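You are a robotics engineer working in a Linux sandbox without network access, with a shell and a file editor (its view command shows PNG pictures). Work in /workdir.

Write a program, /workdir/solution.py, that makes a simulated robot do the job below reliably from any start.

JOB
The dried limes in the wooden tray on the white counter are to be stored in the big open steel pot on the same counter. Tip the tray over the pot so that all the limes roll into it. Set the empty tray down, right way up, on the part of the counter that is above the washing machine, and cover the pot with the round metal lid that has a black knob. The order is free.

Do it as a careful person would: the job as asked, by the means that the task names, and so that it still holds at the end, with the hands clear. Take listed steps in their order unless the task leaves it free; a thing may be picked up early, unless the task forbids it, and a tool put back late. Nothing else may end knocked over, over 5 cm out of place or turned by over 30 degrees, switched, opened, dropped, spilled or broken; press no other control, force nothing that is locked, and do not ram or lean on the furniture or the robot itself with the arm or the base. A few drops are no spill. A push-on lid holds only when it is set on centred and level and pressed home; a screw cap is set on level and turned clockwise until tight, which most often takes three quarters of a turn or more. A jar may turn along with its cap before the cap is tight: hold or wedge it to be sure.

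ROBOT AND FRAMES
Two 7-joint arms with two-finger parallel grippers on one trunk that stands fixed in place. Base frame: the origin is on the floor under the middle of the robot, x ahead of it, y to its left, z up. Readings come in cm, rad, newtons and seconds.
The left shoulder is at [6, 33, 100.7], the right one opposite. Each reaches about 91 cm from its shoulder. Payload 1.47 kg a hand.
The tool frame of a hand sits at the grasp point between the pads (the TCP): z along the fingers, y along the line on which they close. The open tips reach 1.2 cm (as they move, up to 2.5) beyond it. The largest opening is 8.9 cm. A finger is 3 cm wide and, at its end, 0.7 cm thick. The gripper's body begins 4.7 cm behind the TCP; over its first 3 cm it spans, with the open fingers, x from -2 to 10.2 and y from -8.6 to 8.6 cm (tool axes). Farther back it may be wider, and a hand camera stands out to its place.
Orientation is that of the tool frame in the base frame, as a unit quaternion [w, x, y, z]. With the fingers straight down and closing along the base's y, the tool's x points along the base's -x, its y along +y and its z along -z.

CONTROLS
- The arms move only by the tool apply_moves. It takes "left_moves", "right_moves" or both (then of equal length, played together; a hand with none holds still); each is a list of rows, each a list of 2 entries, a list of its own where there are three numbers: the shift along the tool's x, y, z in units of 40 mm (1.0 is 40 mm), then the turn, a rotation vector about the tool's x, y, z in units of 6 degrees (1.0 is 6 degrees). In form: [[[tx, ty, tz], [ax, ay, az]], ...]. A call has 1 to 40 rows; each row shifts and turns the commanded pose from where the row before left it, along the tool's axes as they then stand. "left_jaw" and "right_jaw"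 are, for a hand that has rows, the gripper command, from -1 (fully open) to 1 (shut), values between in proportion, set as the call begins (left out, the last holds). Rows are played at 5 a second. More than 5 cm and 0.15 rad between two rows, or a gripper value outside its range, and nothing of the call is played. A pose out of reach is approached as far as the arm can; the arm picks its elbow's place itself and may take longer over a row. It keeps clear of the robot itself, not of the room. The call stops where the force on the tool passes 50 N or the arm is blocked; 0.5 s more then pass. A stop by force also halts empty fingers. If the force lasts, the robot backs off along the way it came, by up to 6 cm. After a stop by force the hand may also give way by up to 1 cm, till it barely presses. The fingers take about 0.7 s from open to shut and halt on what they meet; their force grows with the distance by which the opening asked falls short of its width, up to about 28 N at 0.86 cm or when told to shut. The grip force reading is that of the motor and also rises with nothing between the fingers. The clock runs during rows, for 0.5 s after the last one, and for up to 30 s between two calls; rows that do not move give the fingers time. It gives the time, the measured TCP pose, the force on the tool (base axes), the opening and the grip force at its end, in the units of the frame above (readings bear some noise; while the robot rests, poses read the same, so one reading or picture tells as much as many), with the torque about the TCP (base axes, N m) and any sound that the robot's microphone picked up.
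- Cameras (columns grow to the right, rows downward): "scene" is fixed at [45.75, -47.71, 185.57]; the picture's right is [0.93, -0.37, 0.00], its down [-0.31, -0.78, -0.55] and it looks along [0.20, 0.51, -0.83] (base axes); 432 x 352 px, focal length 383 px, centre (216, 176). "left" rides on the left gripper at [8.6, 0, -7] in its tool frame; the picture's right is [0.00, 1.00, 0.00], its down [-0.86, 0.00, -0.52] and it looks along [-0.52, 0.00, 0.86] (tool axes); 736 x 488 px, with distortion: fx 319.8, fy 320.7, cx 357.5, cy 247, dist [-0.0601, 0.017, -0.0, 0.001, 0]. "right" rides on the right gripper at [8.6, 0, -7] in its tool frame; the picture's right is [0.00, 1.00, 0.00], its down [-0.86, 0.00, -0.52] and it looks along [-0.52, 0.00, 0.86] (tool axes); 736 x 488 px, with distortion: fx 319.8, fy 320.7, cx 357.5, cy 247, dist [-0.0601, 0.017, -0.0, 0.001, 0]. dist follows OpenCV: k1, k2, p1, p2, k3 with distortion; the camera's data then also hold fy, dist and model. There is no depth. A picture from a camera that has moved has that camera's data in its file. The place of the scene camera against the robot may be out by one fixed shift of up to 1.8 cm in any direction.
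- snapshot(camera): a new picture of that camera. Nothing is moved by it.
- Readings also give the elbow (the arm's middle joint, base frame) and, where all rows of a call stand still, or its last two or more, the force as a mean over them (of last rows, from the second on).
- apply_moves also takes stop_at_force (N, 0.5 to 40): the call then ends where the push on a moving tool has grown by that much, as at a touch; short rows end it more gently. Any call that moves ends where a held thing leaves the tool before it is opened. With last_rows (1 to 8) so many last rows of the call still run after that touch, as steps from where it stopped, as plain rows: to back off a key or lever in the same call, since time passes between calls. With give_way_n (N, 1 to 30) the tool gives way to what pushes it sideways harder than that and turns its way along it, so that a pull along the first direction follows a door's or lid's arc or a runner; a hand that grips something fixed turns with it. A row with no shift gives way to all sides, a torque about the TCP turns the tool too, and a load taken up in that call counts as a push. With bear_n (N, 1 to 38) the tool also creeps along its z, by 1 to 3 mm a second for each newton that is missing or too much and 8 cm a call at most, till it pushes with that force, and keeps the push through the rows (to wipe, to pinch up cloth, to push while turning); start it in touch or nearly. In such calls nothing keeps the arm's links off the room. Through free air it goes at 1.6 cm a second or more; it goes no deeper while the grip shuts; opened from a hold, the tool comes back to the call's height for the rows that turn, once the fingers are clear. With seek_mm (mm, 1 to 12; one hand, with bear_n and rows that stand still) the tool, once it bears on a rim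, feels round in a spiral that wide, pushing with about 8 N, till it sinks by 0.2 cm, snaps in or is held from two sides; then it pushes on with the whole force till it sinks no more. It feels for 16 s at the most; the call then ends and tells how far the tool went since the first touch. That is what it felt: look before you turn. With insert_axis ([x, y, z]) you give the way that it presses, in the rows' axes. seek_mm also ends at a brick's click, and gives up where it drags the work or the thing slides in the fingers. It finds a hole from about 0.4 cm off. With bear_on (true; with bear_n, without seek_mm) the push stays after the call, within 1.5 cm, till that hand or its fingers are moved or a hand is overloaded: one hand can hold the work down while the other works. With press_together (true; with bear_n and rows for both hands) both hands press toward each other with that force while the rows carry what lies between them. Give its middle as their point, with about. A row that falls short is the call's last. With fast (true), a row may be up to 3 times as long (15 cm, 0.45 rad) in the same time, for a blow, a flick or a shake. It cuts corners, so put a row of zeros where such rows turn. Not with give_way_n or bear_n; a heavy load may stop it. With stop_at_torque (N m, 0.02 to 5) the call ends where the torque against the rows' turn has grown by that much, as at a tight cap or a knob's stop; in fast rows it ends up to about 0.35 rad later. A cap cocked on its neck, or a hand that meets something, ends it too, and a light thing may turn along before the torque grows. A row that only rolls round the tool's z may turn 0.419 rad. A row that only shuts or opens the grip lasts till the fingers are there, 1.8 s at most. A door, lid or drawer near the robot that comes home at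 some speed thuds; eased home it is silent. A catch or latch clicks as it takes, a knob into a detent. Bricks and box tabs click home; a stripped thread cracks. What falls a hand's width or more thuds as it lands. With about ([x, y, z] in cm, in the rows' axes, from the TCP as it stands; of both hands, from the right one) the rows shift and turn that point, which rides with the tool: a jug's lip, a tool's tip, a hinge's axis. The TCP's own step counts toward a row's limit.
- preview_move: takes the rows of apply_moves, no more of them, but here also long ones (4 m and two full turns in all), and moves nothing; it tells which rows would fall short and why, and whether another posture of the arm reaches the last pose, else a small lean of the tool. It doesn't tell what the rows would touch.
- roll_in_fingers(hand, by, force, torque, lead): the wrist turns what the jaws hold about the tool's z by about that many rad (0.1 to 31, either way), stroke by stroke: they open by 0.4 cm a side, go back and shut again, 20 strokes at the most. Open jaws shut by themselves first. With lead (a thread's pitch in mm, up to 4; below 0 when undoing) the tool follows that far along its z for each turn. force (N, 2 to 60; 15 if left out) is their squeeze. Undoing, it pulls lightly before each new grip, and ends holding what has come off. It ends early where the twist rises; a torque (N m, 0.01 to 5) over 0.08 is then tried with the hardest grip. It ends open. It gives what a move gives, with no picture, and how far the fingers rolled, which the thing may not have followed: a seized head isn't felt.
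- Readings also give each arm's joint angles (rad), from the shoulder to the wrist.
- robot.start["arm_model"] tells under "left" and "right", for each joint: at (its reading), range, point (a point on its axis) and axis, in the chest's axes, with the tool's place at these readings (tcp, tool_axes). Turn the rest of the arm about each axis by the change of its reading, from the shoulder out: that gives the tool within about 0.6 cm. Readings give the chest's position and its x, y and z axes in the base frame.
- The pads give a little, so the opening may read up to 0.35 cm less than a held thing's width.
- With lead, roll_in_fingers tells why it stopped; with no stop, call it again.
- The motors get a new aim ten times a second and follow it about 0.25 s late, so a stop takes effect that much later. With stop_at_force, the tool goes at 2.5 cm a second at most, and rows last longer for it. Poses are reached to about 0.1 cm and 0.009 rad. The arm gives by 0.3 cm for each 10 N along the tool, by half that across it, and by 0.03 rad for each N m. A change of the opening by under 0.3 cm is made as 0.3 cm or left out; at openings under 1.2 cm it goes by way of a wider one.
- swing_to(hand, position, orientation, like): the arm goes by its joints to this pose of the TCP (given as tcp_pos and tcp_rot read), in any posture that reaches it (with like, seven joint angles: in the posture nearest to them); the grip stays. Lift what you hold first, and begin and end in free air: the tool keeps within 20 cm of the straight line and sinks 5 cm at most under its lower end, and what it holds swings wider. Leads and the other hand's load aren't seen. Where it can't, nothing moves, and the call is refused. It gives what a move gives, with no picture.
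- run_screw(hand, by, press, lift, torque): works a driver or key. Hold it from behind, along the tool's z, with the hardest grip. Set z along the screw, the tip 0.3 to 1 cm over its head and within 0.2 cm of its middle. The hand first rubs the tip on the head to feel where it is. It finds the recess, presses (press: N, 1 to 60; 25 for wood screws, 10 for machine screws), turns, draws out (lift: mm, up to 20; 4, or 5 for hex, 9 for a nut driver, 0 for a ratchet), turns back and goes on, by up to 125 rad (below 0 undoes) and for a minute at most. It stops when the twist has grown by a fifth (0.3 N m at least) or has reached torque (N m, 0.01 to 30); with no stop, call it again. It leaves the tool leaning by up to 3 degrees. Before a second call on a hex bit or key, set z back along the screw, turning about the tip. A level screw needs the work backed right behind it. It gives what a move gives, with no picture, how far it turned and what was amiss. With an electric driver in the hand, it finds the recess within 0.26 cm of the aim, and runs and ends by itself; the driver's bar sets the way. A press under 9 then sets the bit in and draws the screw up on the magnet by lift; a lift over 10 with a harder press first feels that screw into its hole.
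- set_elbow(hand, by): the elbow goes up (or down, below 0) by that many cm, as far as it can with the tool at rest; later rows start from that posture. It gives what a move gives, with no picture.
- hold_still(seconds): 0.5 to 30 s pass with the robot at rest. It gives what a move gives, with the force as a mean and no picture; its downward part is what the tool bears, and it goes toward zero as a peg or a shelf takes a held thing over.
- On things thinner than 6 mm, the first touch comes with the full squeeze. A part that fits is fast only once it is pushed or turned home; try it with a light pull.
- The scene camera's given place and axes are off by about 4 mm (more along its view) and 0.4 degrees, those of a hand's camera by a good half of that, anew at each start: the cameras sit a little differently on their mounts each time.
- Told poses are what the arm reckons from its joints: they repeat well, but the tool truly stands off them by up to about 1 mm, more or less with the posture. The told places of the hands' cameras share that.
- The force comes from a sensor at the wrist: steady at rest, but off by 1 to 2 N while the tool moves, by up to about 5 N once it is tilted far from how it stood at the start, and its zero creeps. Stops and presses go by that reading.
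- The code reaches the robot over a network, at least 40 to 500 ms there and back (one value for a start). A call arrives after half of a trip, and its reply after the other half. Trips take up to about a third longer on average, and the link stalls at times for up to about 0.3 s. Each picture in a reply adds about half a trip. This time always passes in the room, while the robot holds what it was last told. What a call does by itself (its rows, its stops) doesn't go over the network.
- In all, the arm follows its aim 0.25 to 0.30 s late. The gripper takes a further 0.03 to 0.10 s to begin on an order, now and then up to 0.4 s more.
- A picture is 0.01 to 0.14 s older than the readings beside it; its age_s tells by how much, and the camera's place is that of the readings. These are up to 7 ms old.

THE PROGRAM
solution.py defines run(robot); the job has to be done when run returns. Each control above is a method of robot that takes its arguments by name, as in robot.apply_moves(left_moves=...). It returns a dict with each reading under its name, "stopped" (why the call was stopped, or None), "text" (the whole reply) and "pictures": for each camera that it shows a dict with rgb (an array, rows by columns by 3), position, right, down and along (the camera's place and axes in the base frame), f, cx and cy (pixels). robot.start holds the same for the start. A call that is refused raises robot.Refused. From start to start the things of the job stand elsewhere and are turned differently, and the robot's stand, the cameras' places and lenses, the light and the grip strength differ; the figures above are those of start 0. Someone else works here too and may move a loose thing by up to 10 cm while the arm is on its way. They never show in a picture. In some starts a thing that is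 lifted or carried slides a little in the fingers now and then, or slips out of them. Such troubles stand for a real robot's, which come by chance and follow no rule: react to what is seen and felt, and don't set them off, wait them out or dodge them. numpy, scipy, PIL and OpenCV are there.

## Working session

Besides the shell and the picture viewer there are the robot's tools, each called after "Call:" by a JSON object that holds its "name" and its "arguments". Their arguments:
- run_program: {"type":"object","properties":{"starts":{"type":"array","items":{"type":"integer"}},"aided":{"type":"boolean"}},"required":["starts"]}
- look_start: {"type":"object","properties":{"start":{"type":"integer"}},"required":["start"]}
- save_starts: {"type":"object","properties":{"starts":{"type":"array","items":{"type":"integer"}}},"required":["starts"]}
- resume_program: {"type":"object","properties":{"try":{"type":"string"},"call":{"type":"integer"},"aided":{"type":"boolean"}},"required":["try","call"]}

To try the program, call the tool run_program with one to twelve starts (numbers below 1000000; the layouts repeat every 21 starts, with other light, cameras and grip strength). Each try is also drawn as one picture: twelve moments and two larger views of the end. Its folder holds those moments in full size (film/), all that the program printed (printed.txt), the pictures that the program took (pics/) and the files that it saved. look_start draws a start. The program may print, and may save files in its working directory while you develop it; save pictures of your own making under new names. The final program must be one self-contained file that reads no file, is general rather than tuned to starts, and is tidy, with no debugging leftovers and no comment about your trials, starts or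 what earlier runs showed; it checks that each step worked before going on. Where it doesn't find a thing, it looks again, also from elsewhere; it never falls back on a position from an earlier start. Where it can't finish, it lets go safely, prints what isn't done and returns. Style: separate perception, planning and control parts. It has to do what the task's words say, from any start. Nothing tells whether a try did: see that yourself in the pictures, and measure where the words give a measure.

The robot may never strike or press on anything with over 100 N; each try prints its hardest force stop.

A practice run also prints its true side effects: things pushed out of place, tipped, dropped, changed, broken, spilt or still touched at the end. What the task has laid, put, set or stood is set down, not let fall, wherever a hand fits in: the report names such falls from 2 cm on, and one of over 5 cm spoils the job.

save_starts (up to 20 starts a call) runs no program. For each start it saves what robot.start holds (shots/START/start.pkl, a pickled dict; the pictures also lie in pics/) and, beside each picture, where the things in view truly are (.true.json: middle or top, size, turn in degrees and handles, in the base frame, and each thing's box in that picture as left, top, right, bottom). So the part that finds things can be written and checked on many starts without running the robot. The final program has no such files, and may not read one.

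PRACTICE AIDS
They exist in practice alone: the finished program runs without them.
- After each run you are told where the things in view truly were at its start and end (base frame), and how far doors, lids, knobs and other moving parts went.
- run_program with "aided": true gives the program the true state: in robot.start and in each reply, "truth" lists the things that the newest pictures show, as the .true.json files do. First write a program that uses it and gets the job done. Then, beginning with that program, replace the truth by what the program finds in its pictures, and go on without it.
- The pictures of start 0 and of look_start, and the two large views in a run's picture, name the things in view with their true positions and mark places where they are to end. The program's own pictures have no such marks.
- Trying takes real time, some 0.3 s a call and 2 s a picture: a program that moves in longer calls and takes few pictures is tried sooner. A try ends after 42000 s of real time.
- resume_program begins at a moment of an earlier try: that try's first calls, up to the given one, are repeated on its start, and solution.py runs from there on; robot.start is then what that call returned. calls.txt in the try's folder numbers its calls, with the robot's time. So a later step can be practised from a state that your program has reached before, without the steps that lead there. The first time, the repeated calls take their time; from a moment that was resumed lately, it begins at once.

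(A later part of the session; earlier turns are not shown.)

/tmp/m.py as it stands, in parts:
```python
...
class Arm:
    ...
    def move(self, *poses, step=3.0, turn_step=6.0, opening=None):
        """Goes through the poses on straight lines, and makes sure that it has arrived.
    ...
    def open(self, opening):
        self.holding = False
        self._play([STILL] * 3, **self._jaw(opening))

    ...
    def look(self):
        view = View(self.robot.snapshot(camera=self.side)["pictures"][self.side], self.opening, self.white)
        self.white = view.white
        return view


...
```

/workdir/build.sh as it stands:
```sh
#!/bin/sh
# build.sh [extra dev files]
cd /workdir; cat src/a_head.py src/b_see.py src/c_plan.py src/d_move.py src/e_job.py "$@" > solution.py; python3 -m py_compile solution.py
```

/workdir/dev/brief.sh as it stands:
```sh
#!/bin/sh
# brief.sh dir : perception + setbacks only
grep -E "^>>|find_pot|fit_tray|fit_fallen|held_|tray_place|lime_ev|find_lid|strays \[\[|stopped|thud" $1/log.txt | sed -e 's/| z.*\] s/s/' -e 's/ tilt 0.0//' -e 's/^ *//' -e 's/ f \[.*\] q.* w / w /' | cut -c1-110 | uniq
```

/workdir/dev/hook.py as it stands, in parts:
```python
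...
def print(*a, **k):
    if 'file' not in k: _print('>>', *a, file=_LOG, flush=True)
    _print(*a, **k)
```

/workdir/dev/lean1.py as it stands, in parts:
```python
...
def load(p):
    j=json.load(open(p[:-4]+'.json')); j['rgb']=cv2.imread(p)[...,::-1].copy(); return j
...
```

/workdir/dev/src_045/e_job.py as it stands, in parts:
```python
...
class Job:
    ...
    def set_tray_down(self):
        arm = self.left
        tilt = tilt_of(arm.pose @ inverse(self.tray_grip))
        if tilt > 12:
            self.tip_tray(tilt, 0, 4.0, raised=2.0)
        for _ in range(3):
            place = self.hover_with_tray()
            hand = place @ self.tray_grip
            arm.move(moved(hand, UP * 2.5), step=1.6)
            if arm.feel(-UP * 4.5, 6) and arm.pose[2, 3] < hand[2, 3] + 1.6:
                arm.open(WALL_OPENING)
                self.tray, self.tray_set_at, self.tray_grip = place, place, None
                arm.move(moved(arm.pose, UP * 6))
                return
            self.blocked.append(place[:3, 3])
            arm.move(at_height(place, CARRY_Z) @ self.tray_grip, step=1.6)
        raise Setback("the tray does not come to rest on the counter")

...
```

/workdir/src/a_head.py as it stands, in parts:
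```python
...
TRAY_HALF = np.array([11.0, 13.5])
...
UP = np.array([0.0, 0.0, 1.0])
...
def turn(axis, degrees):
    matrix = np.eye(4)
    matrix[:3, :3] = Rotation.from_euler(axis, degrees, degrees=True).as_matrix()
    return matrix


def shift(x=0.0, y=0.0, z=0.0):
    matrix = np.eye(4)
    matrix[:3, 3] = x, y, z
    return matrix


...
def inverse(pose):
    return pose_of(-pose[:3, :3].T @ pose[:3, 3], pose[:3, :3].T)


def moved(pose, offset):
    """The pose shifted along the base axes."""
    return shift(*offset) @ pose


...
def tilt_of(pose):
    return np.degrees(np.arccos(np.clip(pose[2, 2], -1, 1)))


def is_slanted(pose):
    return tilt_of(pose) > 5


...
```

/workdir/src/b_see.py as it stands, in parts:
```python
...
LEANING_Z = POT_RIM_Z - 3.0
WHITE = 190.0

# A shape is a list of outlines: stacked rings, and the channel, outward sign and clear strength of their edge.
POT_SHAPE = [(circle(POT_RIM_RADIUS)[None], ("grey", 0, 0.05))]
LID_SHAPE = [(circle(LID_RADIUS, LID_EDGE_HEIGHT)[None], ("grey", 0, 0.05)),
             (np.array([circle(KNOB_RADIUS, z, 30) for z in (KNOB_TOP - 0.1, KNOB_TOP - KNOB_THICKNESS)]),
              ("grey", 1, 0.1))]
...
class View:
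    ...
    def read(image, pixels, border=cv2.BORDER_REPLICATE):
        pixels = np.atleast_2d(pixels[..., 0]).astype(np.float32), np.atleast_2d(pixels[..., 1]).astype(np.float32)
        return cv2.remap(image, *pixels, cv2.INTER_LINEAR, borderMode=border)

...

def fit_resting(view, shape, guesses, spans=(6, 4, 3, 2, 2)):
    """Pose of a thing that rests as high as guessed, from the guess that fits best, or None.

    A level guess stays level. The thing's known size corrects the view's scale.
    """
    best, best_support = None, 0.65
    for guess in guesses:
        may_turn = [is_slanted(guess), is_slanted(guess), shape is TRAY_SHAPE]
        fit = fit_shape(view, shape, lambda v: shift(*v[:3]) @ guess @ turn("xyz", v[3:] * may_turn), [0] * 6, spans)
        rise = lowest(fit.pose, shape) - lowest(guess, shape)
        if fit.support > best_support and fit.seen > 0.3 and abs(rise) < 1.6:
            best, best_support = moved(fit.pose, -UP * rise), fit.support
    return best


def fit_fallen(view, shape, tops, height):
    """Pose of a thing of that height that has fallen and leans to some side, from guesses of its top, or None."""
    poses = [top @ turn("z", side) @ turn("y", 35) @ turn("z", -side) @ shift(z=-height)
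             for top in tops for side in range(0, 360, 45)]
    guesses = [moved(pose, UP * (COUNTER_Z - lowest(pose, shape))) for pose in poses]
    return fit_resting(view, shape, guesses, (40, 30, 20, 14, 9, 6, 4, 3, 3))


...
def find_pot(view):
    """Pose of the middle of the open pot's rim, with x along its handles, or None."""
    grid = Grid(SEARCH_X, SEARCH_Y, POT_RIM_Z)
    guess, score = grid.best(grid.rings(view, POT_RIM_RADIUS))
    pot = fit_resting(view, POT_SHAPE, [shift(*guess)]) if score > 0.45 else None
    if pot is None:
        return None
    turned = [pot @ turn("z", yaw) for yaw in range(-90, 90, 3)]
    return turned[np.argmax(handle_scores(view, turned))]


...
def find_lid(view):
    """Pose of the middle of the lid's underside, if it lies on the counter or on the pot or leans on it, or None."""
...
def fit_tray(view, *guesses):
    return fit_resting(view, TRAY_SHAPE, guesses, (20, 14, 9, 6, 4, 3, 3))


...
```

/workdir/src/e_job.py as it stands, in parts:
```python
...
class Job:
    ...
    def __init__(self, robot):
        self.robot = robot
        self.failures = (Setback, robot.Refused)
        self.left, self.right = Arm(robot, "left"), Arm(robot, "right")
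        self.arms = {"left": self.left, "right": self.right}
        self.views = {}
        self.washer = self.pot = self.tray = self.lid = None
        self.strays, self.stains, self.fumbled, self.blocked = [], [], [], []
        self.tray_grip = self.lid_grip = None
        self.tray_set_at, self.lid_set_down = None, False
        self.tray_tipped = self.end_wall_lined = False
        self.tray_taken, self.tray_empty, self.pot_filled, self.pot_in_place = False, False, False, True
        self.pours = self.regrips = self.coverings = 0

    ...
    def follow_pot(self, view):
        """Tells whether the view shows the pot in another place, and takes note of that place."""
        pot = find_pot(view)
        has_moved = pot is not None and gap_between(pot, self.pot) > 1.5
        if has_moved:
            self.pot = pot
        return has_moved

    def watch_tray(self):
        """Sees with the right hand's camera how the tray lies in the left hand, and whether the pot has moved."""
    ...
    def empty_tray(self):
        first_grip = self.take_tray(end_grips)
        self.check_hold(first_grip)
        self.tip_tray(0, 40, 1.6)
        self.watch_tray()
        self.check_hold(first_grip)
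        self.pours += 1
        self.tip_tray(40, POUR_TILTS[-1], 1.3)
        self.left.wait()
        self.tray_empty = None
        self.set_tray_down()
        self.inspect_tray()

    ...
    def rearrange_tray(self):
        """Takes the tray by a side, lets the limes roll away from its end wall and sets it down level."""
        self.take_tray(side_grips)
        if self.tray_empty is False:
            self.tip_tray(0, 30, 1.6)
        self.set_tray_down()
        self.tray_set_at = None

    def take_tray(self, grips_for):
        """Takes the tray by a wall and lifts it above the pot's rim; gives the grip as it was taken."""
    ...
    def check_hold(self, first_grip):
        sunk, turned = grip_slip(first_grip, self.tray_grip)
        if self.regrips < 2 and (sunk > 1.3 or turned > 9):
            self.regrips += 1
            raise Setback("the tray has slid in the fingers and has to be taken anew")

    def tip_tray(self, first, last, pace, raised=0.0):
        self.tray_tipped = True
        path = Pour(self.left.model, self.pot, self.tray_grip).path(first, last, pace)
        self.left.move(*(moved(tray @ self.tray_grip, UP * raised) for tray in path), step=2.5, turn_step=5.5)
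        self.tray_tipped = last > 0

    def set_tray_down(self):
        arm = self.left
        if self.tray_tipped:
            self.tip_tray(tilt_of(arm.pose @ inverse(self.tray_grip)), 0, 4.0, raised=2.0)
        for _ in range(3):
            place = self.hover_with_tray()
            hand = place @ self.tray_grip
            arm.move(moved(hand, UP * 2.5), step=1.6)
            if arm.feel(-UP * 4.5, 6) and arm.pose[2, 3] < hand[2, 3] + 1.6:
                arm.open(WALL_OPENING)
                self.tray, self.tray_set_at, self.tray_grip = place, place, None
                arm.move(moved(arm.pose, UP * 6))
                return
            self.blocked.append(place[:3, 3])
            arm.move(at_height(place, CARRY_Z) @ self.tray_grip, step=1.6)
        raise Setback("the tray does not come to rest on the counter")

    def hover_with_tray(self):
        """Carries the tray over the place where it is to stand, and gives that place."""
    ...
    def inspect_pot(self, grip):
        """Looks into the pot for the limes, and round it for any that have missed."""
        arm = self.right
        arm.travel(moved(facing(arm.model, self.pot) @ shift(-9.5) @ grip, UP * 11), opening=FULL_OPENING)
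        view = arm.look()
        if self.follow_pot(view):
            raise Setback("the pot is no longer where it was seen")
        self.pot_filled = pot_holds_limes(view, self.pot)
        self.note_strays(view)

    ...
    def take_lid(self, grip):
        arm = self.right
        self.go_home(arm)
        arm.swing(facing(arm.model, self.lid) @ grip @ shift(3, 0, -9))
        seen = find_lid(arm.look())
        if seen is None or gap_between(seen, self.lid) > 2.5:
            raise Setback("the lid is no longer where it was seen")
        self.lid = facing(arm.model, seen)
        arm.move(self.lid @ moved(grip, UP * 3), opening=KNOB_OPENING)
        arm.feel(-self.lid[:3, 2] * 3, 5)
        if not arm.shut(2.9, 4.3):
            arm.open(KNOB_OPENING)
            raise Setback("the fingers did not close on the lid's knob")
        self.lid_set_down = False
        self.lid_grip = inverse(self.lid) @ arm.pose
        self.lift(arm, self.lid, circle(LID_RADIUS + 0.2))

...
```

```bash
cd /workdir; sed -n '/INJECTED/,$p' runs/048_start2/log.txt | grep -v "find_strays \[\]" | cut -c1-190 | head -34; echo ======; dev/brief.sh runs/048_start7 | sed -n '/INJECTED/,$p' | grep -v "find_pot" | head -64
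```

```text
>> INJECTED
21 snap left ('tray', [80.2, 29.1, 96.7], 42.0, 25) (' pot', [82.0, 5.0, 94.0], 0.0, 0)
22 snap right ('tray', [80.2, 29.1, 96.7], 42.0, 25) (' pot', [82.0, 5.0, 94.0], 0.0, 0)
     find_lid [71.18, -15.52, 87.5] yaw 0.0 tilt 0.0 | z87.63 [-0.22, 0.28, 0.13, 0.0, 0.0, 0.0] s0.94 v1.00
     find_pot [82.34, 4.91, 100.5] yaw 0.0 tilt 0.0 | z100.54 [-0.26, 0.31, 0.04, 0.0, 0.0, 0.0] s0.88 v1.00
     fit_tray None | z84.19 [6.06, -1.12, -3.31, 0.0, 0.0, -5.89] s0.26 v1.00
     fit_fallen [80.62, 28.56, 93.7] yaw 42.9 tilt 24.1 | z104.97 [-4.47, 3.26, 8.66, -25.42, -14.89, -5.71] s0.38 v1.00
23 apply r 13 right_jaw=-1.00 t 51.1 [65.04, -28.83, 123.14] f [-1.9, -0.9, -1.0] q 1.8 -1.2 -1.3 1.8 0.1 0.7 -1.2 w 8.88  
24 apply l 12 left_jaw=0.50 t 54.4 [72.25, 25.53, 107.59] f [0.2, -0.1, 0.1] q 0.3 0.5 -0.6 1.3 0.9 1.3 -1.1 w 2.16  
25 snap left ('tray', [80.2, 29.1, 96.7], 42.0, 25) (' pot', [82.0, 5.0, 94.0], 0.0, 0)
     fit_tray [80.51, 28.43, 94.17] yaw 42.1 tilt 26.0 | z94.48 [-0.11, -0.13, 0.78, -1.31, 1.41, -0.29] s0.96 v0.61
26 apply l 2 t 56.1 [72.43, 24.09, 103.85] f [0.2, -0.1, 0.1] q 0.4 0.5 -0.6 1.4 1.0 1.2 -1.2 w 2.16  
27 apply l 11 stop_at_force=5.00 t 59.1 [72.98, 22.24, 99.71] f [0.0, 0.3, 0.3] q 0.4 0.5 -0.5 1.5 1.0 1.1 -1.2 w 2.16  
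28 apply l 5 left_jaw=1.00 t 61.3 [73.04, 22.41, 100.02] f [-0.23, 0.69, 2.64] q 0.4 0.5 -0.5 1.5 1.0 1.1 -1.2 w 0.33  
29 apply l 4 t 63.0 [72.99, 22.27, 101.36] f [-0.3, 0.7, 0.6] q 0.4 0.5 -0.5 1.4 1.0 1.1 -1.2 w 0.33  
30 apply l 12 t 66.2 [72.9, 23.63, 106.93] f [0.3, -0.3, -4.4] q 0.4 0.7 -0.7 0.9 0.6 1.5 -0.9 w 0.33  
31 snap right ('tray', [80.3, 31.5, 104.6], 41.0, 1) (' pot', [82.0, 5.0, 94.0], 0.0, 0)
     find_pot [82.24, 5.09, 100.5] yaw -3.0 tilt 0.0 | z101.14 [-0.36, -0.71, 0.64, 0.0, 0.0, 0.0] s1.00 v1.00
     held_tray [-10.76, -0.93, 3.64] yaw -90.2 tilt 165.2 | z103.49 [-4.93, -28.34, -0.01, 0.66, 0.27] s0.28 v1.00
32 apply l 20 t 70.0 [74.72, 19.2, 107.04] f [0.1, 0.2, -3.9] q 0.3 0.9 -0.5 0.4 0.4 1.6 -0.8 w 0.33  
>> Setback: the left hand did not get where it was sent (out of reach)
33 apply l 3 t 71.0 [74.73, 19.22, 107.09] f [0.3, 0.4, -4.5] q 0.3 0.9 -0.5 0.4 0.4 1.6 -0.8 w 0.33  
34 apply l 40 stop_at_force=7.00 t 73.3 [74.7, 19.19, 104.94] f [0.1, -0.4, -4.0] q 0.4 0.8 -0.5 0.8 0.4 1.4 -0.8 w 0.33 stopped in row 8 (left hand): the force on the tool changed  
35 apply l 3 left_jaw=0.47 t 75.0 [74.8, 19.26, 105.12] f [0.45, 0.22, -0.69] q 0.4 0.8 -0.5 0.7 0.4 1.5 -0.8 w 2.28  
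36 apply l 2 t 76.5 [74.58, 19.24, 107.87] f [0.1, -0.1, 0.1] q 0.2 0.9 -0.2 0.5 0.2 1.6 -0.7 w 2.28  
37 apply l 12 left_jaw=-1.00 t 79.8 [45.78, 33.0, 120.78] f [0.7, 0.1, -0.5] q 0.0 -0.9 -0.0 2.5 -0.1 0.5 0.1 w 8.88  
38 apply r 13 right_jaw=-1.00 t 83.4 [48.79, -13.96, 120.96] f [-1.3, 1.3, -2.6] q -0.1 -0.7 0.5 2.3 -0.1 0.5 0.5 w 8.88  
39 snap left ('tray', [81.9, 26.0, 97.5], 37.0, 30) (' pot', [82.0, 5.0, 94.0], 0.0, 0)
40 snap right ('tray', [81.9, 26.0, 97.5], 37.0, 30) (' pot', [82.0, 5.0, 94.0], 0.0, 0)
     find_lid [71.21, -15.5, 87.5] yaw 0.0 tilt 0.0 | z87.63 [-0.19, 0.3, 0.13, 0.0, 0.0, 0.0] s0.93 v1.00
     find_pot [81.99, 4.82, 100.5] yaw 0.0 tilt 0.0 | z100.99 [-0.21, 0.22, 0.49, 0.0, 0.0, 0.0] s0.89 v1.00
     fit_tray None | z78.31 [14.09, -5.26, -9.19, 0.0, 0.0, 0.52] s0.45 v1.00
     fit_fallen [82.07, 25.23, 94.38] yaw 38.7 tilt 28.2 | z105.41 [-4.06, 5.14, 9.1, 0.4, -12.59, 2.31] s0.38 v0.66
     find_strays [[88.0, 44.5, 89.0]] 
======
>> INJECTED
fit_fallen [76.76, -14.91, 93.36] yaw 0.0 tilt 33.9 s0.98 v1.00
find_lid [76.76, -14.91, 93.36] yaw 0.0 tilt 33.9 
fit_tray [76.05, 32.78, 87.5] yaw 0.1 s1.00 v1.00
fit_fallen None s0.57 v1.00
find_lid None 
>> Setback: the lid is no longer where it was seen
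fit_fallen [76.75, -14.92, 93.37] yaw -0.0 tilt 33.9 s0.98 v1.00
find_lid [76.75, -14.92, 93.37] yaw -0.0 tilt 33.9 
fit_tray [76.07, 32.79, 87.5] yaw 0.1 s1.00 v1.00
fit_fallen [83.51, 78.48, 89.72] yaw 5.3 tilt 14.8 s0.49 v1.00
find_lid [83.51, 78.48, 89.72] yaw 5.3 tilt 14.8 
>> Setback: the lid is no longer where it was seen
fit_fallen [76.69, -14.91, 93.39] yaw 0.0 tilt 34.0 s0.97 v1.00
find_lid [76.69, -14.91, 93.39] yaw 0.0 tilt 34.0 
fit_tray [76.07, 32.79, 87.5] yaw 0.1 s0.53 v1.00
fit_fallen [88.23, 68.12, 94.4] yaw 0.0 tilt 40.0 s0.57 v1.00
find_lid [88.23, 68.12, 94.4] yaw 0.0 tilt 40.0 
>> Setback: the lid is no longer where it was seen
fit_fallen [76.75, -14.94, 93.37] yaw -0.0 tilt 33.9 s0.97 v1.00
find_lid [76.75, -14.94, 93.37] yaw -0.0 tilt 33.9 
fit_tray [76.05, 32.78, 87.5] yaw 0.1 s1.00 v1.00
fit_fallen [88.26, 68.21, 94.39] yaw 0.0 tilt 39.9 s0.68 v1.00
find_lid [88.26, 68.21, 94.39] yaw 0.0 tilt 39.9 
>> Setback: the lid is no longer where it was seen
fit_fallen [76.75, -14.92, 93.37] yaw 0.0 tilt 34.0 s0.98 v1.00
find_lid [76.75, -14.92, 93.37] yaw 0.0 tilt 34.0 
fit_tray [76.07, 32.78, 87.5] yaw 0.1 s1.00 v1.00
fit_fallen [76.77, -14.65, 93.4] yaw 1.2 tilt 34.1 s0.35 v0.64
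find_lid [76.77, -14.65, 93.4] yaw 1.2 tilt 34.1 
held_lid [-0.86, 0.43, 5.92] yaw 0.5 tilt 123.1 s0.78 v0.61
54 apply r 14 stop_at_force=8.00 t 99.9 [74.42, -31.28, 92.57] w 3.76 stopped in row 14 (right hand): the forc
find_lid [75.11, -31.52, 87.5] yaw 0.0 s0.91 v1.00
fit_tray [76.05, 32.78, 87.5] yaw 0.1 s1.00 v1.00
fit_tray [76.17, 32.79, 87.5] yaw 0.2 s1.00 v0.57
held_tray [-0.5, 13.25, 3.66] yaw 0.1 tilt 155.2 s0.32 v1.00
held_tray [-0.78, 13.25, 4.77] yaw 0.1 tilt 156.6 s0.37 v1.00
>> Setback: the tray has slid in the fingers and has to be taken anew
tray_place [78.5, 30.0, 87.5] yaw 90.0 
held_tray [-0.67, 13.25, 3.88] yaw 0.1 tilt 154.5 s0.12 v1.00
tray_place [78.5, 30.0, 87.5] yaw 90.0 
78 apply l 11 stop_at_force=6.00 t 153.7 [65.25, 29.36, 90.84] w 0.3 stopped in row 10 (left hand): the force 
find_lid [75.13, -31.5, 87.5] yaw 0.0 s0.93 v1.00
fit_tray [78.71, 29.59, 87.5] yaw 90.2 s0.99 v1.00
fit_tray [78.95, 29.72, 87.5] yaw 90.5 s0.94 v0.55
held_tray [-0.45, 13.19, 3.53] yaw -0.2 tilt 154.1 s0.14 v1.00
held_tray [-0.98, 13.19, 4.74] yaw -0.1 tilt 157.2 s0.33 v1.00
>> Setback: the tray has slid in the fingers and has to be taken anew
tray_place [78.5, 30.0, 87.5] yaw 90.0 
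held_tray [-0.88, 13.19, 3.92] yaw -0.1 tilt 154.3 s0.13 v1.00
tray_place [78.5, 30.0, 87.5] yaw 90.0 
103 apply l 11 stop_at_force=6.00 t 212.1 [65.35, 29.02, 90.84] w 0.27 stopped in row 10 (left hand): the forc
find_lid [75.11, -31.51, 87.5] yaw 0.0 s0.93 v1.00
fit_tray [78.74, 29.43, 87.5] yaw 89.8 s0.70 v1.00
fit_tray [79.05, 29.55, 87.5] yaw 90.2 s0.94 v0.55
held_tray [-0.39, 13.24, 3.53] yaw -0.3 tilt 154.3 s0.10 v1.00
held_tray [-0.9, 13.24, 4.61] yaw -0.2 tilt 157.3 s0.33 v1.00
tray_place [78.5, 30.0, 87.5] yaw 90.0 
held_tray [-0.8, 13.24, 3.93] yaw -0.2 tilt 154.5 s0.11 v1.00
tray_place [78.5, 30.0, 87.5] yaw 90.0 
131 apply l 11 stop_at_force=6.00 t 294.6 [65.3, 29.19, 90.8] w 0.27 stopped in row 11 (left hand): the force 
fit_tray [78.85, 29.6, 87.5] yaw 90.3 s0.98 v0.98
lime_evidence 0.17756405 
find_lid [75.14, -31.5, 87.5] yaw 0.0 s0.92 v1.00
```

```bash
cd /workdir && sed -n '/INJECTED/,$p' runs/048_start0/log.txt | grep -E "^>>|held_tray|left the|tray_place|left_jaw=1.00" | cut -c1-150; python3 - <<'E'
def sub(path, old, new):
    s=open(path).read(); assert s.count(old)==1,(path,old[:50],s.count(old)); open(path,'w').write(s.replace(old,new))
A,B,C,J='src/a_head.py','src/b_see.py','src/c_plan.py','src/e_job.py'
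sub(B,'def fit_resting(view, shape, guesses, spans=(6, 4, 3, 2, 2)):','def fit_resting(view, shape, guesses, spans, least_support=0.65):')
sub(B,'best, best_support = None, 0.65','best, best_support = None, least_support')
sub(B,'fit_resting(view, POT_SHAPE, [shift(*guess)])','fit_resting(view, POT_SHAPE, [shift(*guess)], (6, 4, 3, 2, 2))')
sub(B,'(40, 30, 20, 14, 9, 6, 4, 3, 3))','(40, 30, *NEAR_SPANS), least_support=0.82)')
sub(B,'guesses, (20, 14, 9, 6, 4, 3, 3))','guesses, NEAR_SPANS)')
sub(B,'WHITE = 190.0\n','NEAR_SPANS = (20, 14, 9, 6, 4, 3, 3)\nWHITE = 190.0\n')
sub(J,'''        first_grip = self.take_tray(end_grips)
        self.check_hold(first_grip)
        self.tip_tray(0, 40, 1.6)
        self.watch_tray()
        self.check_hold(first_grip)
''','''        self.check_hold(self.take_tray(end_grips))
        self.tip_tray(0, 40, 1.6)
        self.follow_pot(self.right.look())
''')
sub(J,'''        if self.tray_empty is False:
            self.tip_tray(0, 30, 1.6)
''','''        if not self.tray_empty:
            low = moved(self.hover_with_tray(), UP * 2.5)
            rocked = low @ shift(y=-TRAY_HALF[1]) @ turn("x", 25) @ shift(y=TRAY_HALF[1])
            self.left.move(*(tray @ self.tray_grip for tray in (low, rocked, low)), step=1.6, turn_step=1.6)
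''')
sub(J,'''        if self.tray_tipped:
            self.tip_tray(tilt_of(arm.pose @ inverse(self.tray_grip)), 0, 4.0, raised=2.0)
''','''        tilt = tilt_of(arm.pose @ inverse(self.tray_grip))
        if self.pouring and tilt > 12:
            self.tip_tray(tilt, 0, 4.0, raised=2.0)
        self.pouring = False
''')
sub(J,'''        self.tray_tipped = True
        path''','''        self.pouring = True
        path''')
sub(J,'''        self.tray_tipped = last > 0
''','')
s=open(J).read().replace('tray_tipped','pouring'); open(J,'w').write(s)
sub(J,'''        seen = find_lid(arm.look())
''','''        view = arm.look()
        seen = fit_resting(view, LID_SHAPE, [self.lid], NEAR_SPANS) if is_slanted(self.lid) else find_lid(view)
''')
E
cat src/a_head.py src/b_see.py src/c_plan.py src/d_move.py src/e_job.py > /tmp/m.py; awk 'length>120' /tmp/m.py; python3 dev/lean2.py | grep -E "start(2|5|7|9|66) "; ./build.sh dev/hook.py dev/x7.py
```

```text
>> INJECTED
>> Setback: the fingers do not get down astride the tray's wall
52 apply l 5 left_jaw=1.00 t 108.7 [68.28, 24.84, 90.8] f [-0.05, 0.11, 0.13] q 2.4 -0.7 -2.1 1.7 -0.3 0.9 -1.0 w 0.27  
     held_tray [-10.78, -0.96, 3.09] yaw -89.9 tilt 155.3 | z106.22 [-9.05, -16.89, -0.02, -0.84, 0.11] s0.20 v1.00
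     tray_place [77.5, 33.0, 87.5] yaw 0.0 tilt 0.0 
     held_tray [-10.66, -0.96, 3.06] yaw -89.9 tilt 155.0 | z109.76 [0.34, -13.9, 0.35, -5.44, 0.56] s0.40 v1.00
     tray_place [77.5, 33.0, 87.5] yaw 0.0 tilt 0.0 
76 apply l 5 left_jaw=1.00 t 165.7 [77.75, 46.33, 90.79] f [-0.32, 0.27, 0.28] q -0.1 0.7 -0.2 1.4 0.3 0.6 -0.4 w 0.27  
78 apply l 12 t 170.6 [77.79, 46.43, 106.8] f [-0.1, 0.3, 0.3] q -0.1 0.6 -0.2 1.1 0.3 1.1 -0.3 w 0.0 stopped in row 12 (left hand): the held thing le
>> Setback: what the left hand held has slipped out
89 apply l 5 left_jaw=1.00 t 195.6 [77.48, 49.72, 90.78] f [0.05, -0.13, 1.62] q -0.1 0.7 -0.2 1.4 0.3 0.7 -0.4 w 0.32  
91 apply l 12 t 199.6 [77.43, 49.75, 101.81] f [-0.3, 0.0, 0.5] q -0.1 0.6 -0.2 1.2 0.3 0.9 -0.3 w 0.0 stopped in row 9 (left hand): the held thing le
>> Setback: what the left hand held has slipped out
102 apply l 5 left_jaw=1.00 t 224.7 [77.64, 50.24, 90.86] f [0.1, 0.24, 0.57] q -0.1 0.7 -0.2 1.4 0.3 0.7 -0.4 w 0.32  
     held_tray [0.03, 13.29, 3.05] yaw -0.1 tilt 155.6 | z97.22 [5.33, -1.98, -0.06, -0.9, 0.09] s0.33 v1.00
     held_tray [-0.09, 13.29, 3.31] yaw -0.1 tilt 156.1 | z109.70 [4.01, -20.26, -0.34, -6.84, 0.34] s0.58 v1.00
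     tray_place [78.5, 30.5, 87.5] yaw 90.0 tilt 0.0 
     held_tray [-0.07, 13.29, 3.22] yaw -0.1 tilt 154.5 | z98.40 [-0.93, -2.31, 0.02, -2.26, 0.02] s0.25 v1.00
     tray_place [78.5, 30.5, 87.5] yaw 90.0 tilt 0.0 
>> missing []
047_start2 l tray ([80.5, 28.4, 93.7], 43, 24) lid ([71.4, -14.9, 87.5], 0, 0) pot ([82.8, 5.0, 100.5], -3, 0) 0.3
047_start2 r tray None lid ([71.2, -15.5, 87.5], 0, 0) pot ([82.3, 4.9, 100.5], 0, 0) 0.3
047_start5 l tray ([73.8, 30.8, 93.8], 41, 29) lid ([72.2, -17.3, 87.5], 0, 0) pot ([77.3, 4.9, 100.5], 0, 0) 0.3
047_start5 r tray ([74.3, 30.6, 93.9], 40, 30) lid ([71.6, -17.1, 87.5], 0, 0) pot ([77.1, 4.7, 100.5], 0, 0) 0.3
047_start7 l tray ([76.0, 32.8, 87.5], 0, 0) lid None pot ([82.4, 4.7, 100.5], 0, 0) 0.2
047_start7 r tray ([76.5, 32.8, 87.5], 0, 0) lid ([77.1, -14.9, 93.4], 0, 34) pot ([82.6, 4.8, 100.5], 0, 0) 0.2
047_start9 l tray ([71.1, 38.2, 87.5], 0, 0) lid None pot ([77.4, 10.0, 100.5], -3, 0) 0.2
047_start9 r tray None lid ([72.1, -6.9, 94.2], 0, 39) pot ([77.4, 10.4, 100.5], 0, 0) 0.2
045_start66 l tray ([74.6, 25.3, 93.8], 38, 30) lid ([65.6, -22.3, 87.5], 0, 0) pot ([77.4, -0.7, 100.5], 0, 0) 0.2
045_start66 r tray ([74.7, 25.9, 93.9], 38, 30) lid ([65.5, -21.8, 87.5], 0, 0) pot ([77.1, 0.2, 100.5], 0, 0) 0.2
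```

Call:
{"name": "run_program", "arguments": {"starts": [2,14,7,20,12,17], "aided": true}}

```text
start 2: the program ran to its end; ended at 277 s after 125 calls; force stops 0; side effects: none; picture: runs/049_start2/film.png
truly, at the start (base frame, cm): dried lime tray middle [76.0, 33.0, 89.5], turned 0.0 degrees; festive pot middle [82.0, 5.0, 94.0], turned 0.0 degrees; dried lime middle [83.0, 41.8, 89.0], turned 179.0 degrees; dried lime middle [74.0, 41.3, 88.8], turned 74.0 degrees; dried lime middle [68.6, 43.0, 89.1], turned -167.0 degrees; dried lime middle [78.8, 36.8, 89.1], turned 144.0 degrees; dried lime middle [74.6, 36.4, 88.8], turned -17.0 degrees; dried lime middle [69.3, 38.9, 88.8], turned 133.0 degrees; dried lime middle [83.0, 32.5, 89.3], turned 171.0 degrees; dried lime middle [78.8, 33.3, 89.1], turned -108.0 degrees; dried lime middle [74.0, 33.1, 89.3], turned -174.0 degrees; dried lime middle [68.7, 32.1, 88.9], turned 157.0 degrees; dried lime middle [82.7, 28.2, 89.3], turned -6.0 degrees; dried lime middle [77.1, 28.4, 88.9], turned -91.0 degrees; dried lime middle [74.6, 28.4, 88.8], turned -140.0 degrees; dried lime middle [69.2, 29.2, 88.9], turned -179.0 degrees
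truly, at the end (base frame, cm): dried lime tray middle [78.7, 29.8, 89.5], turned 90.0 degrees; festive pot middle [82.0, 4.8, 94.0], turned 0.0 degrees; dried lime middle [47.9, 73.0, 72.6], turned 117.0 degrees; counter above the washer top [84.0, 13.0, 87.5], turned 0.0 degrees; festive pot lid middle [82.1, 4.6, 102.9], turned 92.0 degrees; washer power button middle [58.5, -18.5, 78.5], slid to -0.0 (shut 0.0, open 0.3)
truly, parts that move: washer power button slides from 0 (shut) to 3 (open) mm: -0 at the start, -0 to -0 on the way, -0 at the end
('tray', 1, 0)
early what the left hand held has slipped out
Setback: what the left hand held has slipped out
missing []

start 14: the program ran to its end; ended at 234 s after 98 calls; force stops 0; side effects: dried lime tray was dropped, not set down; picture: runs/049_start14/film.png
truly, at the start (base frame, cm): dried lime tray middle [71.0, 28.0, 89.5], turned 0.0 degrees; festive pot middle [77.0, 0.0, 94.0], turned 0.0 degrees; dried lime middle [78.0, 36.8, 89.0], turned 179.0 degrees; dried lime middle [69.0, 36.3, 88.8], turned 74.0 degrees; dried lime middle [63.6, 38.0, 89.1], turned -167.0 degrees; dried lime middle [73.8, 31.8, 89.1], turned 144.0 degrees; dried lime middle [69.6, 31.4, 88.8], turned -17.0 degrees; dried lime middle [64.3, 33.9, 88.8], turned 133.0 degrees; dried lime middle [78.0, 27.5, 89.3], turned 171.0 degrees; dried lime middle [73.8, 28.3, 89.1], turned -108.0 degrees; dried lime middle [69.0, 28.1, 89.3], turned -174.0 degrees; dried lime middle [63.7, 27.1, 88.9], turned 157.0 degrees; dried lime middle [77.7, 23.2, 89.3], turned -6.0 degrees; dried lime middle [72.1, 23.4, 88.9], turned -91.0 degrees; dried lime middle [69.6, 23.4, 88.8], turned -140.0 degrees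; dried lime middle [64.2, 24.2, 88.9], turned -179.0 degrees
truly, at the end (base frame, cm): dried lime tray middle [73.7, 25.2, 89.5], turned 90.0 degrees; festive pot middle [77.0, 0.0, 94.0], turned 0.0 degrees; festive pot lid middle [76.9, 0.0, 102.9], turned 15.0 degrees; washer power button middle [53.5, -23.5, 78.5], slid to -0.0 (shut 0.0, open 0.3); washer programme dial middle [52.1, -15.2, 76.1], turned to 0.0 degrees (shut 0.0, open 240.0)
truly, parts that move: washer power button slides from 0 (shut) to 3 (open) mm: -0 at the start, -0 to -0 on the way, -0 at the end; washer programme dial turns from 0 (shut) to 240 (open) degrees: 0 at the start, 0 to 0 on the way, 0 at the end
('tray', 1, 0)
missing []

start 7: the program ran to its end; ended at 154 s after 76 calls; force stops 0; side effects: none; picture: runs/049_start7/film.png
truly, at the start (base frame, cm): dried lime tray middle [76.0, 33.0, 89.5], turned 0.0 degrees; festive pot middle [82.0, 5.0, 94.0], turned 0.0 degrees; dried lime middle [83.0, 41.8, 89.0], turned 179.0 degrees; dried lime middle [74.0, 41.3, 88.8], turned 74.0 degrees; dried lime middle [68.6, 43.0, 89.1], turned -167.0 degrees; dried lime middle [78.8, 36.8, 89.1], turned 144.0 degrees; dried lime middle [74.6, 36.4, 88.8], turned -17.0 degrees; dried lime middle [69.3, 38.9, 88.8], turned 133.0 degrees; dried lime middle [83.0, 32.5, 89.3], turned 171.0 degrees; dried lime middle [78.8, 33.3, 89.1], turned -108.0 degrees; dried lime middle [74.0, 33.1, 89.3], turned -174.0 degrees; dried lime middle [68.7, 32.1, 88.9], turned 157.0 degrees; dried lime middle [82.7, 28.2, 89.3], turned -6.0 degrees; dried lime middle [77.1, 28.4, 88.9], turned -91.0 degrees; dried lime middle [74.6, 28.4, 88.8], turned -140.0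 degrees; dried lime middle [69.2, 29.2, 88.9], turned -179.0 degrees
truly, at the end (base frame, cm): dried lime tray middle [72.1, 31.6, 89.5], turned 90.0 degrees; festive pot middle [82.1, 5.3, 94.0], turned 0.0 degrees; counter above the washer top [84.0, 13.0, 87.5], turned 0.0 degrees; festive pot lid middle [82.0, 5.1, 102.9], turned 73.0 degrees; washer power button middle [58.5, -18.5, 78.5], slid to -0.0 (shut 0.0, open 0.3)
truly, parts that move: washer power button slides from 0 (shut) to 3 (open) mm: -0 at the start, -0 to -0 on the way, -0 at the end
('lid', 0.3, 0)
Setback: the tray is no longer where it was seen
missing []

start 20: the program ran to its end; ended at 206 s after 96 calls; force stops 0; side effects: none; picture: runs/049_start20/film.png
truly, at the start (base frame, cm): dried lime tray middle [76.0, 33.0, 89.5], turned 0.0 degrees; festive pot middle [82.0, 5.0, 94.0], turned 0.0 degrees; dried lime middle [83.0, 41.8, 89.0], turned 179.0 degrees; dried lime middle [74.0, 41.3, 88.8], turned 74.0 degrees; dried lime middle [68.6, 43.0, 89.1], turned -167.0 degrees; dried lime middle [78.8, 36.8, 89.1], turned 144.0 degrees; dried lime middle [74.6, 36.4, 88.8], turned -17.0 degrees; dried lime middle [69.3, 38.9, 88.8], turned 133.0 degrees; dried lime middle [83.0, 32.5, 89.3], turned 171.0 degrees; dried lime middle [78.8, 33.3, 89.1], turned -108.0 degrees; dried lime middle [74.0, 33.1, 89.3], turned -174.0 degrees; dried lime middle [68.7, 32.1, 88.9], turned 157.0 degrees; dried lime middle [82.7, 28.2, 89.3], turned -6.0 degrees; dried lime middle [77.1, 28.4, 88.9], turned -91.0 degrees; dried lime middle [74.6, 28.4, 88.8], turned -140.0 degrees; dried lime middle [69.2, 29.2, 88.9], turned -179.0 degrees
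truly, at the end (base frame, cm): dried lime tray middle [78.8, 30.3, 89.5], turned 90.0 degrees; festive pot middle [82.1, 5.1, 94.0], turned 0.0 degrees; festive pot lid middle [81.8, 5.6, 102.9], turned 87.0 degrees; washer power button middle [58.5, -18.5, 78.5], slid to -0.0 (shut 0.0, open 0.3)
truly, parts that move: washer power button slides from 0 (shut) to 3 (open) mm: -0 at the start, -0 to -0 on the way, -0 at the end
('lid', 0.4, 0)
Setback: what the right hand held has slipped out
Setback: what the right hand held has slipped out
missing []

start 12: the program ran to its end; ended at 246 s after 128 calls; force stops 0; side effects: dried lime tray was dropped, not set down; picture: runs/049_start12/film.png
truly, at the start (base frame, cm): dried lime tray middle [71.0, 33.0, 89.5], turned 0.0 degrees; festive pot middle [77.0, 5.0, 94.0], turned 0.0 degrees; dried lime middle [78.0, 41.8, 89.0], turned 179.0 degrees; dried lime middle [69.0, 41.3, 88.8], turned 74.0 degrees; dried lime middle [63.6, 43.0, 89.1], turned -167.0 degrees; dried lime middle [73.8, 36.8, 89.1], turned 144.0 degrees; dried lime middle [69.6, 36.4, 88.8], turned -17.0 degrees; dried lime middle [64.3, 38.9, 88.8], turned 133.0 degrees; dried lime middle [78.0, 32.5, 89.3], turned 171.0 degrees; dried lime middle [73.8, 33.3, 89.1], turned -108.0 degrees; dried lime middle [69.0, 33.1, 89.3], turned -174.0 degrees; dried lime middle [63.7, 32.1, 88.9], turned 157.0 degrees; dried lime middle [77.7, 28.2, 89.3], turned -6.0 degrees; dried lime middle [72.1, 28.4, 88.9], turned -91.0 degrees; dried lime middle [69.6, 28.4, 88.8], turned -140.0 degrees; dried lime middle [64.2, 29.2, 88.9], turned -179.0 degrees
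truly, at the end (base frame, cm): dried lime tray middle [72.8, 30.4, 89.5], turned 90.0 degrees; festive pot middle [77.0, 4.9, 94.0], turned 0.0 degrees; festive pot lid middle [76.8, 5.3, 102.9], turned -160.0 degrees; boiler reset button middle [81.2, -5.4, 146.4], slid to -0.0 (shut 0.0, open 0.3); washer power button middle [53.5, -18.5, 78.5], slid to -0.0 (shut 0.0, open 0.3); boiler radiator heat knob middle [80.2, -6.1, 150.6], turned to 90.0 degrees (shut 0.0, open 180.0); washer programme dial middle [52.1, -10.2, 76.1], turned to 0.0 degrees (shut 0.0, open 240.0)
truly, parts that move: boiler reset button slides from 0 (shut) to 3 (open) mm: -0 at the start, -0 to -0 on the way, -0 at the end; washer power button slides from 0 (shut) to 3 (open) mm: -0 at the start, -0 to -0 on the way, -0 at the end; boiler radiator heat knob turns from 0 (shut) to 180 (open) degrees: 90 at the start, 90 to 90 on the way, 90 at the end; washer programme dial turns from 0 (shut) to 240 (open) degrees: 0 at the start, 0 to 0 on the way, 0 at the end
('tray', 0.5, 0)
Setback: the fingers do not get down astride the tray's wall
missing []

start 17: the program ran to its end; ended at 163 s after 74 calls; force stops 0; side effects: dried lime tray was dropped, not set down; picture: runs/049_start17/film.png
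truly, at the start (base frame, cm): dried lime tray middle [76.0, 33.0, 89.5], turned 0.0 degrees; festive pot middle [82.0, 5.0, 94.0], turned 0.0 degrees; dried lime middle [83.0, 41.8, 89.0], turned 179.0 degrees; dried lime middle [74.0, 41.3, 88.8], turned 74.0 degrees; dried lime middle [68.6, 43.0, 89.1], turned -167.0 degrees; dried lime middle [78.8, 36.8, 89.1], turned 144.0 degrees; dried lime middle [74.6, 36.4, 88.8], turned -17.0 degrees; dried lime middle [69.3, 38.9, 88.8], turned 133.0 degrees; dried lime middle [83.0, 32.5, 89.3], turned 171.0 degrees; dried lime middle [78.8, 33.3, 89.1], turned -108.0 degrees; dried lime middle [74.0, 33.1, 89.3], turned -174.0 degrees; dried lime middle [68.7, 32.1, 88.9], turned 157.0 degrees; dried lime middle [82.7, 28.2, 89.3], turned -6.0 degrees; dried lime middle [77.1, 28.4, 88.9], turned -91.0 degrees; dried lime middle [74.6, 28.4, 88.8], turned -140.0 degrees; dried lime middle [69.2, 29.2, 88.9], turned -179.0 degrees
truly, at the end (base frame, cm): dried lime tray middle [78.9, 29.9, 89.5], turned 90.0 degrees; festive pot middle [82.0, 5.0, 94.0], turned 0.0 degrees; festive pot lid middle [81.9, 5.1, 102.9], turned -164.0 degrees; washer power button middle [58.5, -18.5, 78.5], slid to -0.0 (shut 0.0, open 0.3)
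truly, parts that move: washer power button slides from 0 (shut) to 3 (open) mm: -0 at the start, -0 to -0 on the way, -0 at the end
('back', 1, 30)
missing []
```

```bash
cd /workdir && grep -E "^>>|left the|left_jaw=1.00|early|strays \[\[|thud" runs/049_start2/log.txt | cut -c1-170; python3 - <<'E'
import glob,json,cv2,numpy as np
P=[p for p in sorted(glob.glob('runs/049_start2/pics/*_left.png')) if abs(json.load(open(p[:-4]+'.json'))['position'][0]-45)<1]
print([p[-12:-9] for p in P])
ims=[]
for p in P[1:7]:
    im=cv2.imread(p)[0:440,0:600].copy(); cv2.putText(im,p[-12:],(3,18),0,0.6,(0,255,0),1); ims.append(im)
while len(ims)<6: ims.append(ims[0]*0)
cv2.imwrite('v/a.png',np.vstack([np.hstack(ims[:3]),np.hstack(ims[3:])]))
E
```

```text
>> ('tray', 1, 0)
10 apply l 5 left_jaw=1.00 t 24.1 [75.48, 46.46, 90.75] f [-0.13, -0.25, 0.38] q -0.1 0.6 -0.2 1.5 0.3 0.6 -0.4 w 0.33  
12 apply l 12 t 28.4 [75.45, 46.51, 102.15] f [0.3, -0.2, -0.3] q -0.1 0.5 -0.2 1.4 0.2 0.9 -0.3 w 0.0 stopped in row 9 (left hand): the held thing left the tool;  
>> early what the left hand held has slipped out
23 apply l 5 left_jaw=1.00 t 52.0 [75.34, 47.81, 90.87] f [0.0, 0.0, -0.11] q -0.1 0.6 -0.2 1.5 0.3 0.6 -0.4 w 0.27  
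>> INJECTED
41 apply l 5 left_jaw=1.00 t 87.9 [73.24, 21.91, 100.18] f [-0.41, 1.14, 2.94] q 0.4 0.5 -0.5 1.4 1.0 1.1 -1.2 w 0.33  
67 apply l 5 left_jaw=1.00 t 146.3 [77.29, 45.62, 90.73] f [0.03, -0.71, -0.06] q -0.1 0.7 -0.1 1.5 0.3 0.6 -0.4 w 0.27  
69 apply l 12 t 150.4 [77.26, 45.77, 100.47] f [0.4, 0.0, -0.4] q -0.1 0.6 -0.1 1.3 0.2 0.9 -0.3 w 0.0 stopped in row 8 (left hand): the held thing left the tool;  
>> Setback: what the left hand held has slipped out
80 apply l 5 left_jaw=1.00 t 174.4 [77.21, 46.51, 90.76] f [0.58, -0.58, 0.32] q -0.1 0.7 -0.1 1.4 0.3 0.6 -0.4 w 0.27  
>> missing []
['004', '021', '044', '077', '093', '129', '142', '152']
```

View /workdir/v/a.png

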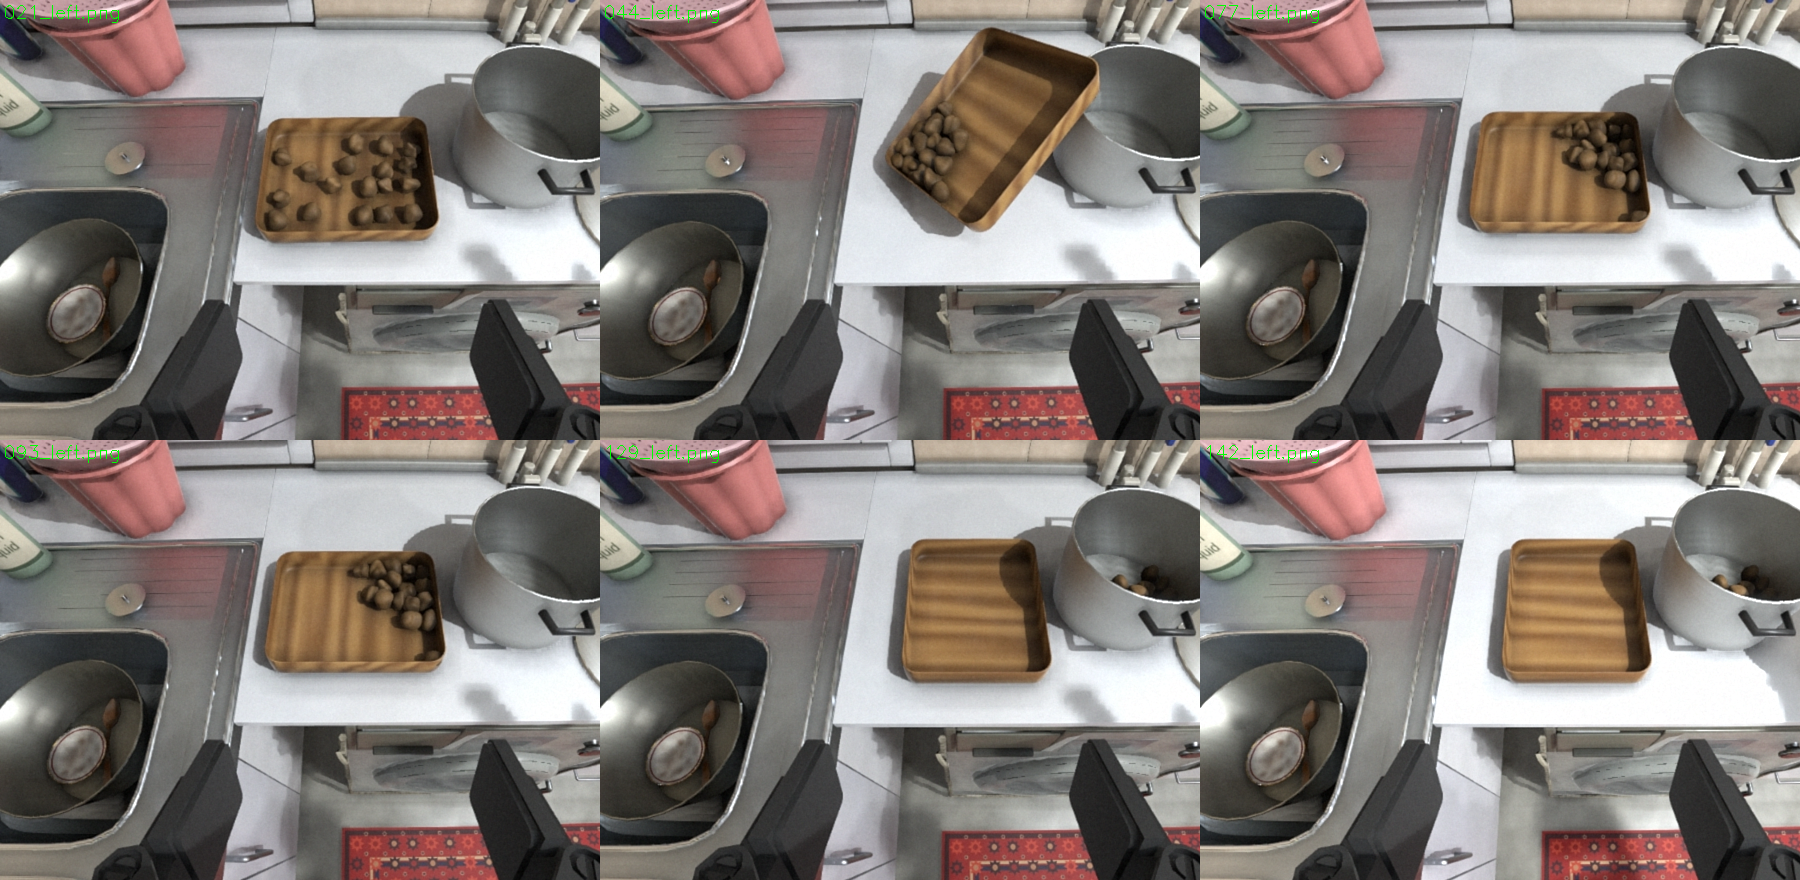

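```bash
cd /workdir && cat > dev/x8.py <<'E'

def run(robot):
    o = robot.snapshot(camera='scene')
    print([t['centre'] for t in o['truth'] if t['name'] == 'dried lime' and (t['centre'][1] > 47 or t['centre'][2] < 88)], len(o['truth']))
E
sed -n '/INJECTED/,+2p' runs/049_start2/log.txt | cut -c1-60; ./build.sh dev/x8.py
```

```text
>> INJECTED
34 snap left ('tray', [80.3, 28.7, 96.8], 42.0, 26) (' pot',
35 snap right ('tray', [80.3, 28.7, 96.8], 42.0, 26) (' pot'
```

Call:
{"name": "resume_program", "arguments": {"try": "049_start2", "call": 35, "aided": true}}

```text
start 2: the program ran to its end; ended at 75 s after 1 calls; force stops 0; side effects: dried lime tray was dropped, not set down; picture: runs/050_start2/film.png
truly, at the start (base frame, cm): dried lime tray middle [76.0, 33.0, 89.5], turned 0.0 degrees; festive pot middle [82.0, 5.0, 94.0], turned 0.0 degrees; dried lime middle [83.0, 41.8, 89.0], turned 179.0 degrees; dried lime middle [74.0, 41.3, 88.8], turned 74.0 degrees; dried lime middle [68.6, 43.0, 89.1], turned -167.0 degrees; dried lime middle [78.8, 36.8, 89.1], turned 144.0 degrees; dried lime middle [74.6, 36.4, 88.8], turned -17.0 degrees; dried lime middle [69.3, 38.9, 88.8], turned 133.0 degrees; dried lime middle [83.0, 32.5, 89.3], turned 171.0 degrees; dried lime middle [78.8, 33.3, 89.1], turned -108.0 degrees; dried lime middle [74.0, 33.1, 89.3], turned -174.0 degrees; dried lime middle [68.7, 32.1, 88.9], turned 157.0 degrees; dried lime middle [82.7, 28.2, 89.3], turned -6.0 degrees; dried lime middle [77.1, 28.4, 88.9], turned -91.0 degrees; dried lime middle [74.6, 28.4, 88.8], turned -140.0 degrees; dried lime middle [69.2, 29.2, 88.9], turned -179.0 degrees
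truly, at the end (base frame, cm): dried lime tray middle [80.3, 28.7, 96.8], turned 42.0 degrees; festive pot middle [82.0, 4.8, 94.0], turned 0.0 degrees; dried lime middle [78.7, 42.2, 90.3], turned 52.0 degrees; dried lime middle [74.9, 38.6, 91.6], turned 127.0 degrees; dried lime middle [71.4, 35.3, 92.1], turned -54.0 degrees; dried lime middle [80.4, 40.9, 91.5], turned -36.0 degrees; dried lime middle [77.4, 40.0, 90.5], turned 39.0 degrees; dried lime middle [73.8, 36.4, 92.2], turned 3.0 degrees; dried lime middle [47.9, 73.0, 72.6], turned 117.0 degrees; dried lime middle [80.4, 38.4, 92.4], turned -4.0 degrees; dried lime middle [77.5, 37.0, 92.5], turned -148.0 degrees; dried lime middle [75.8, 34.9, 92.9], turned -175.0 degrees; dried lime middle [83.0, 38.2, 92.5], turned -110.0 degrees; dried lime middle [82.1, 36.4, 94.0], turned 11.0 degrees; dried lime middle [80.1, 36.2, 93.0], turned -161.0 degrees; dried lime middle [78.5, 34.2, 93.6], turned 144.0 degrees
[[47.9, 73.0, 72.6]] 16
```

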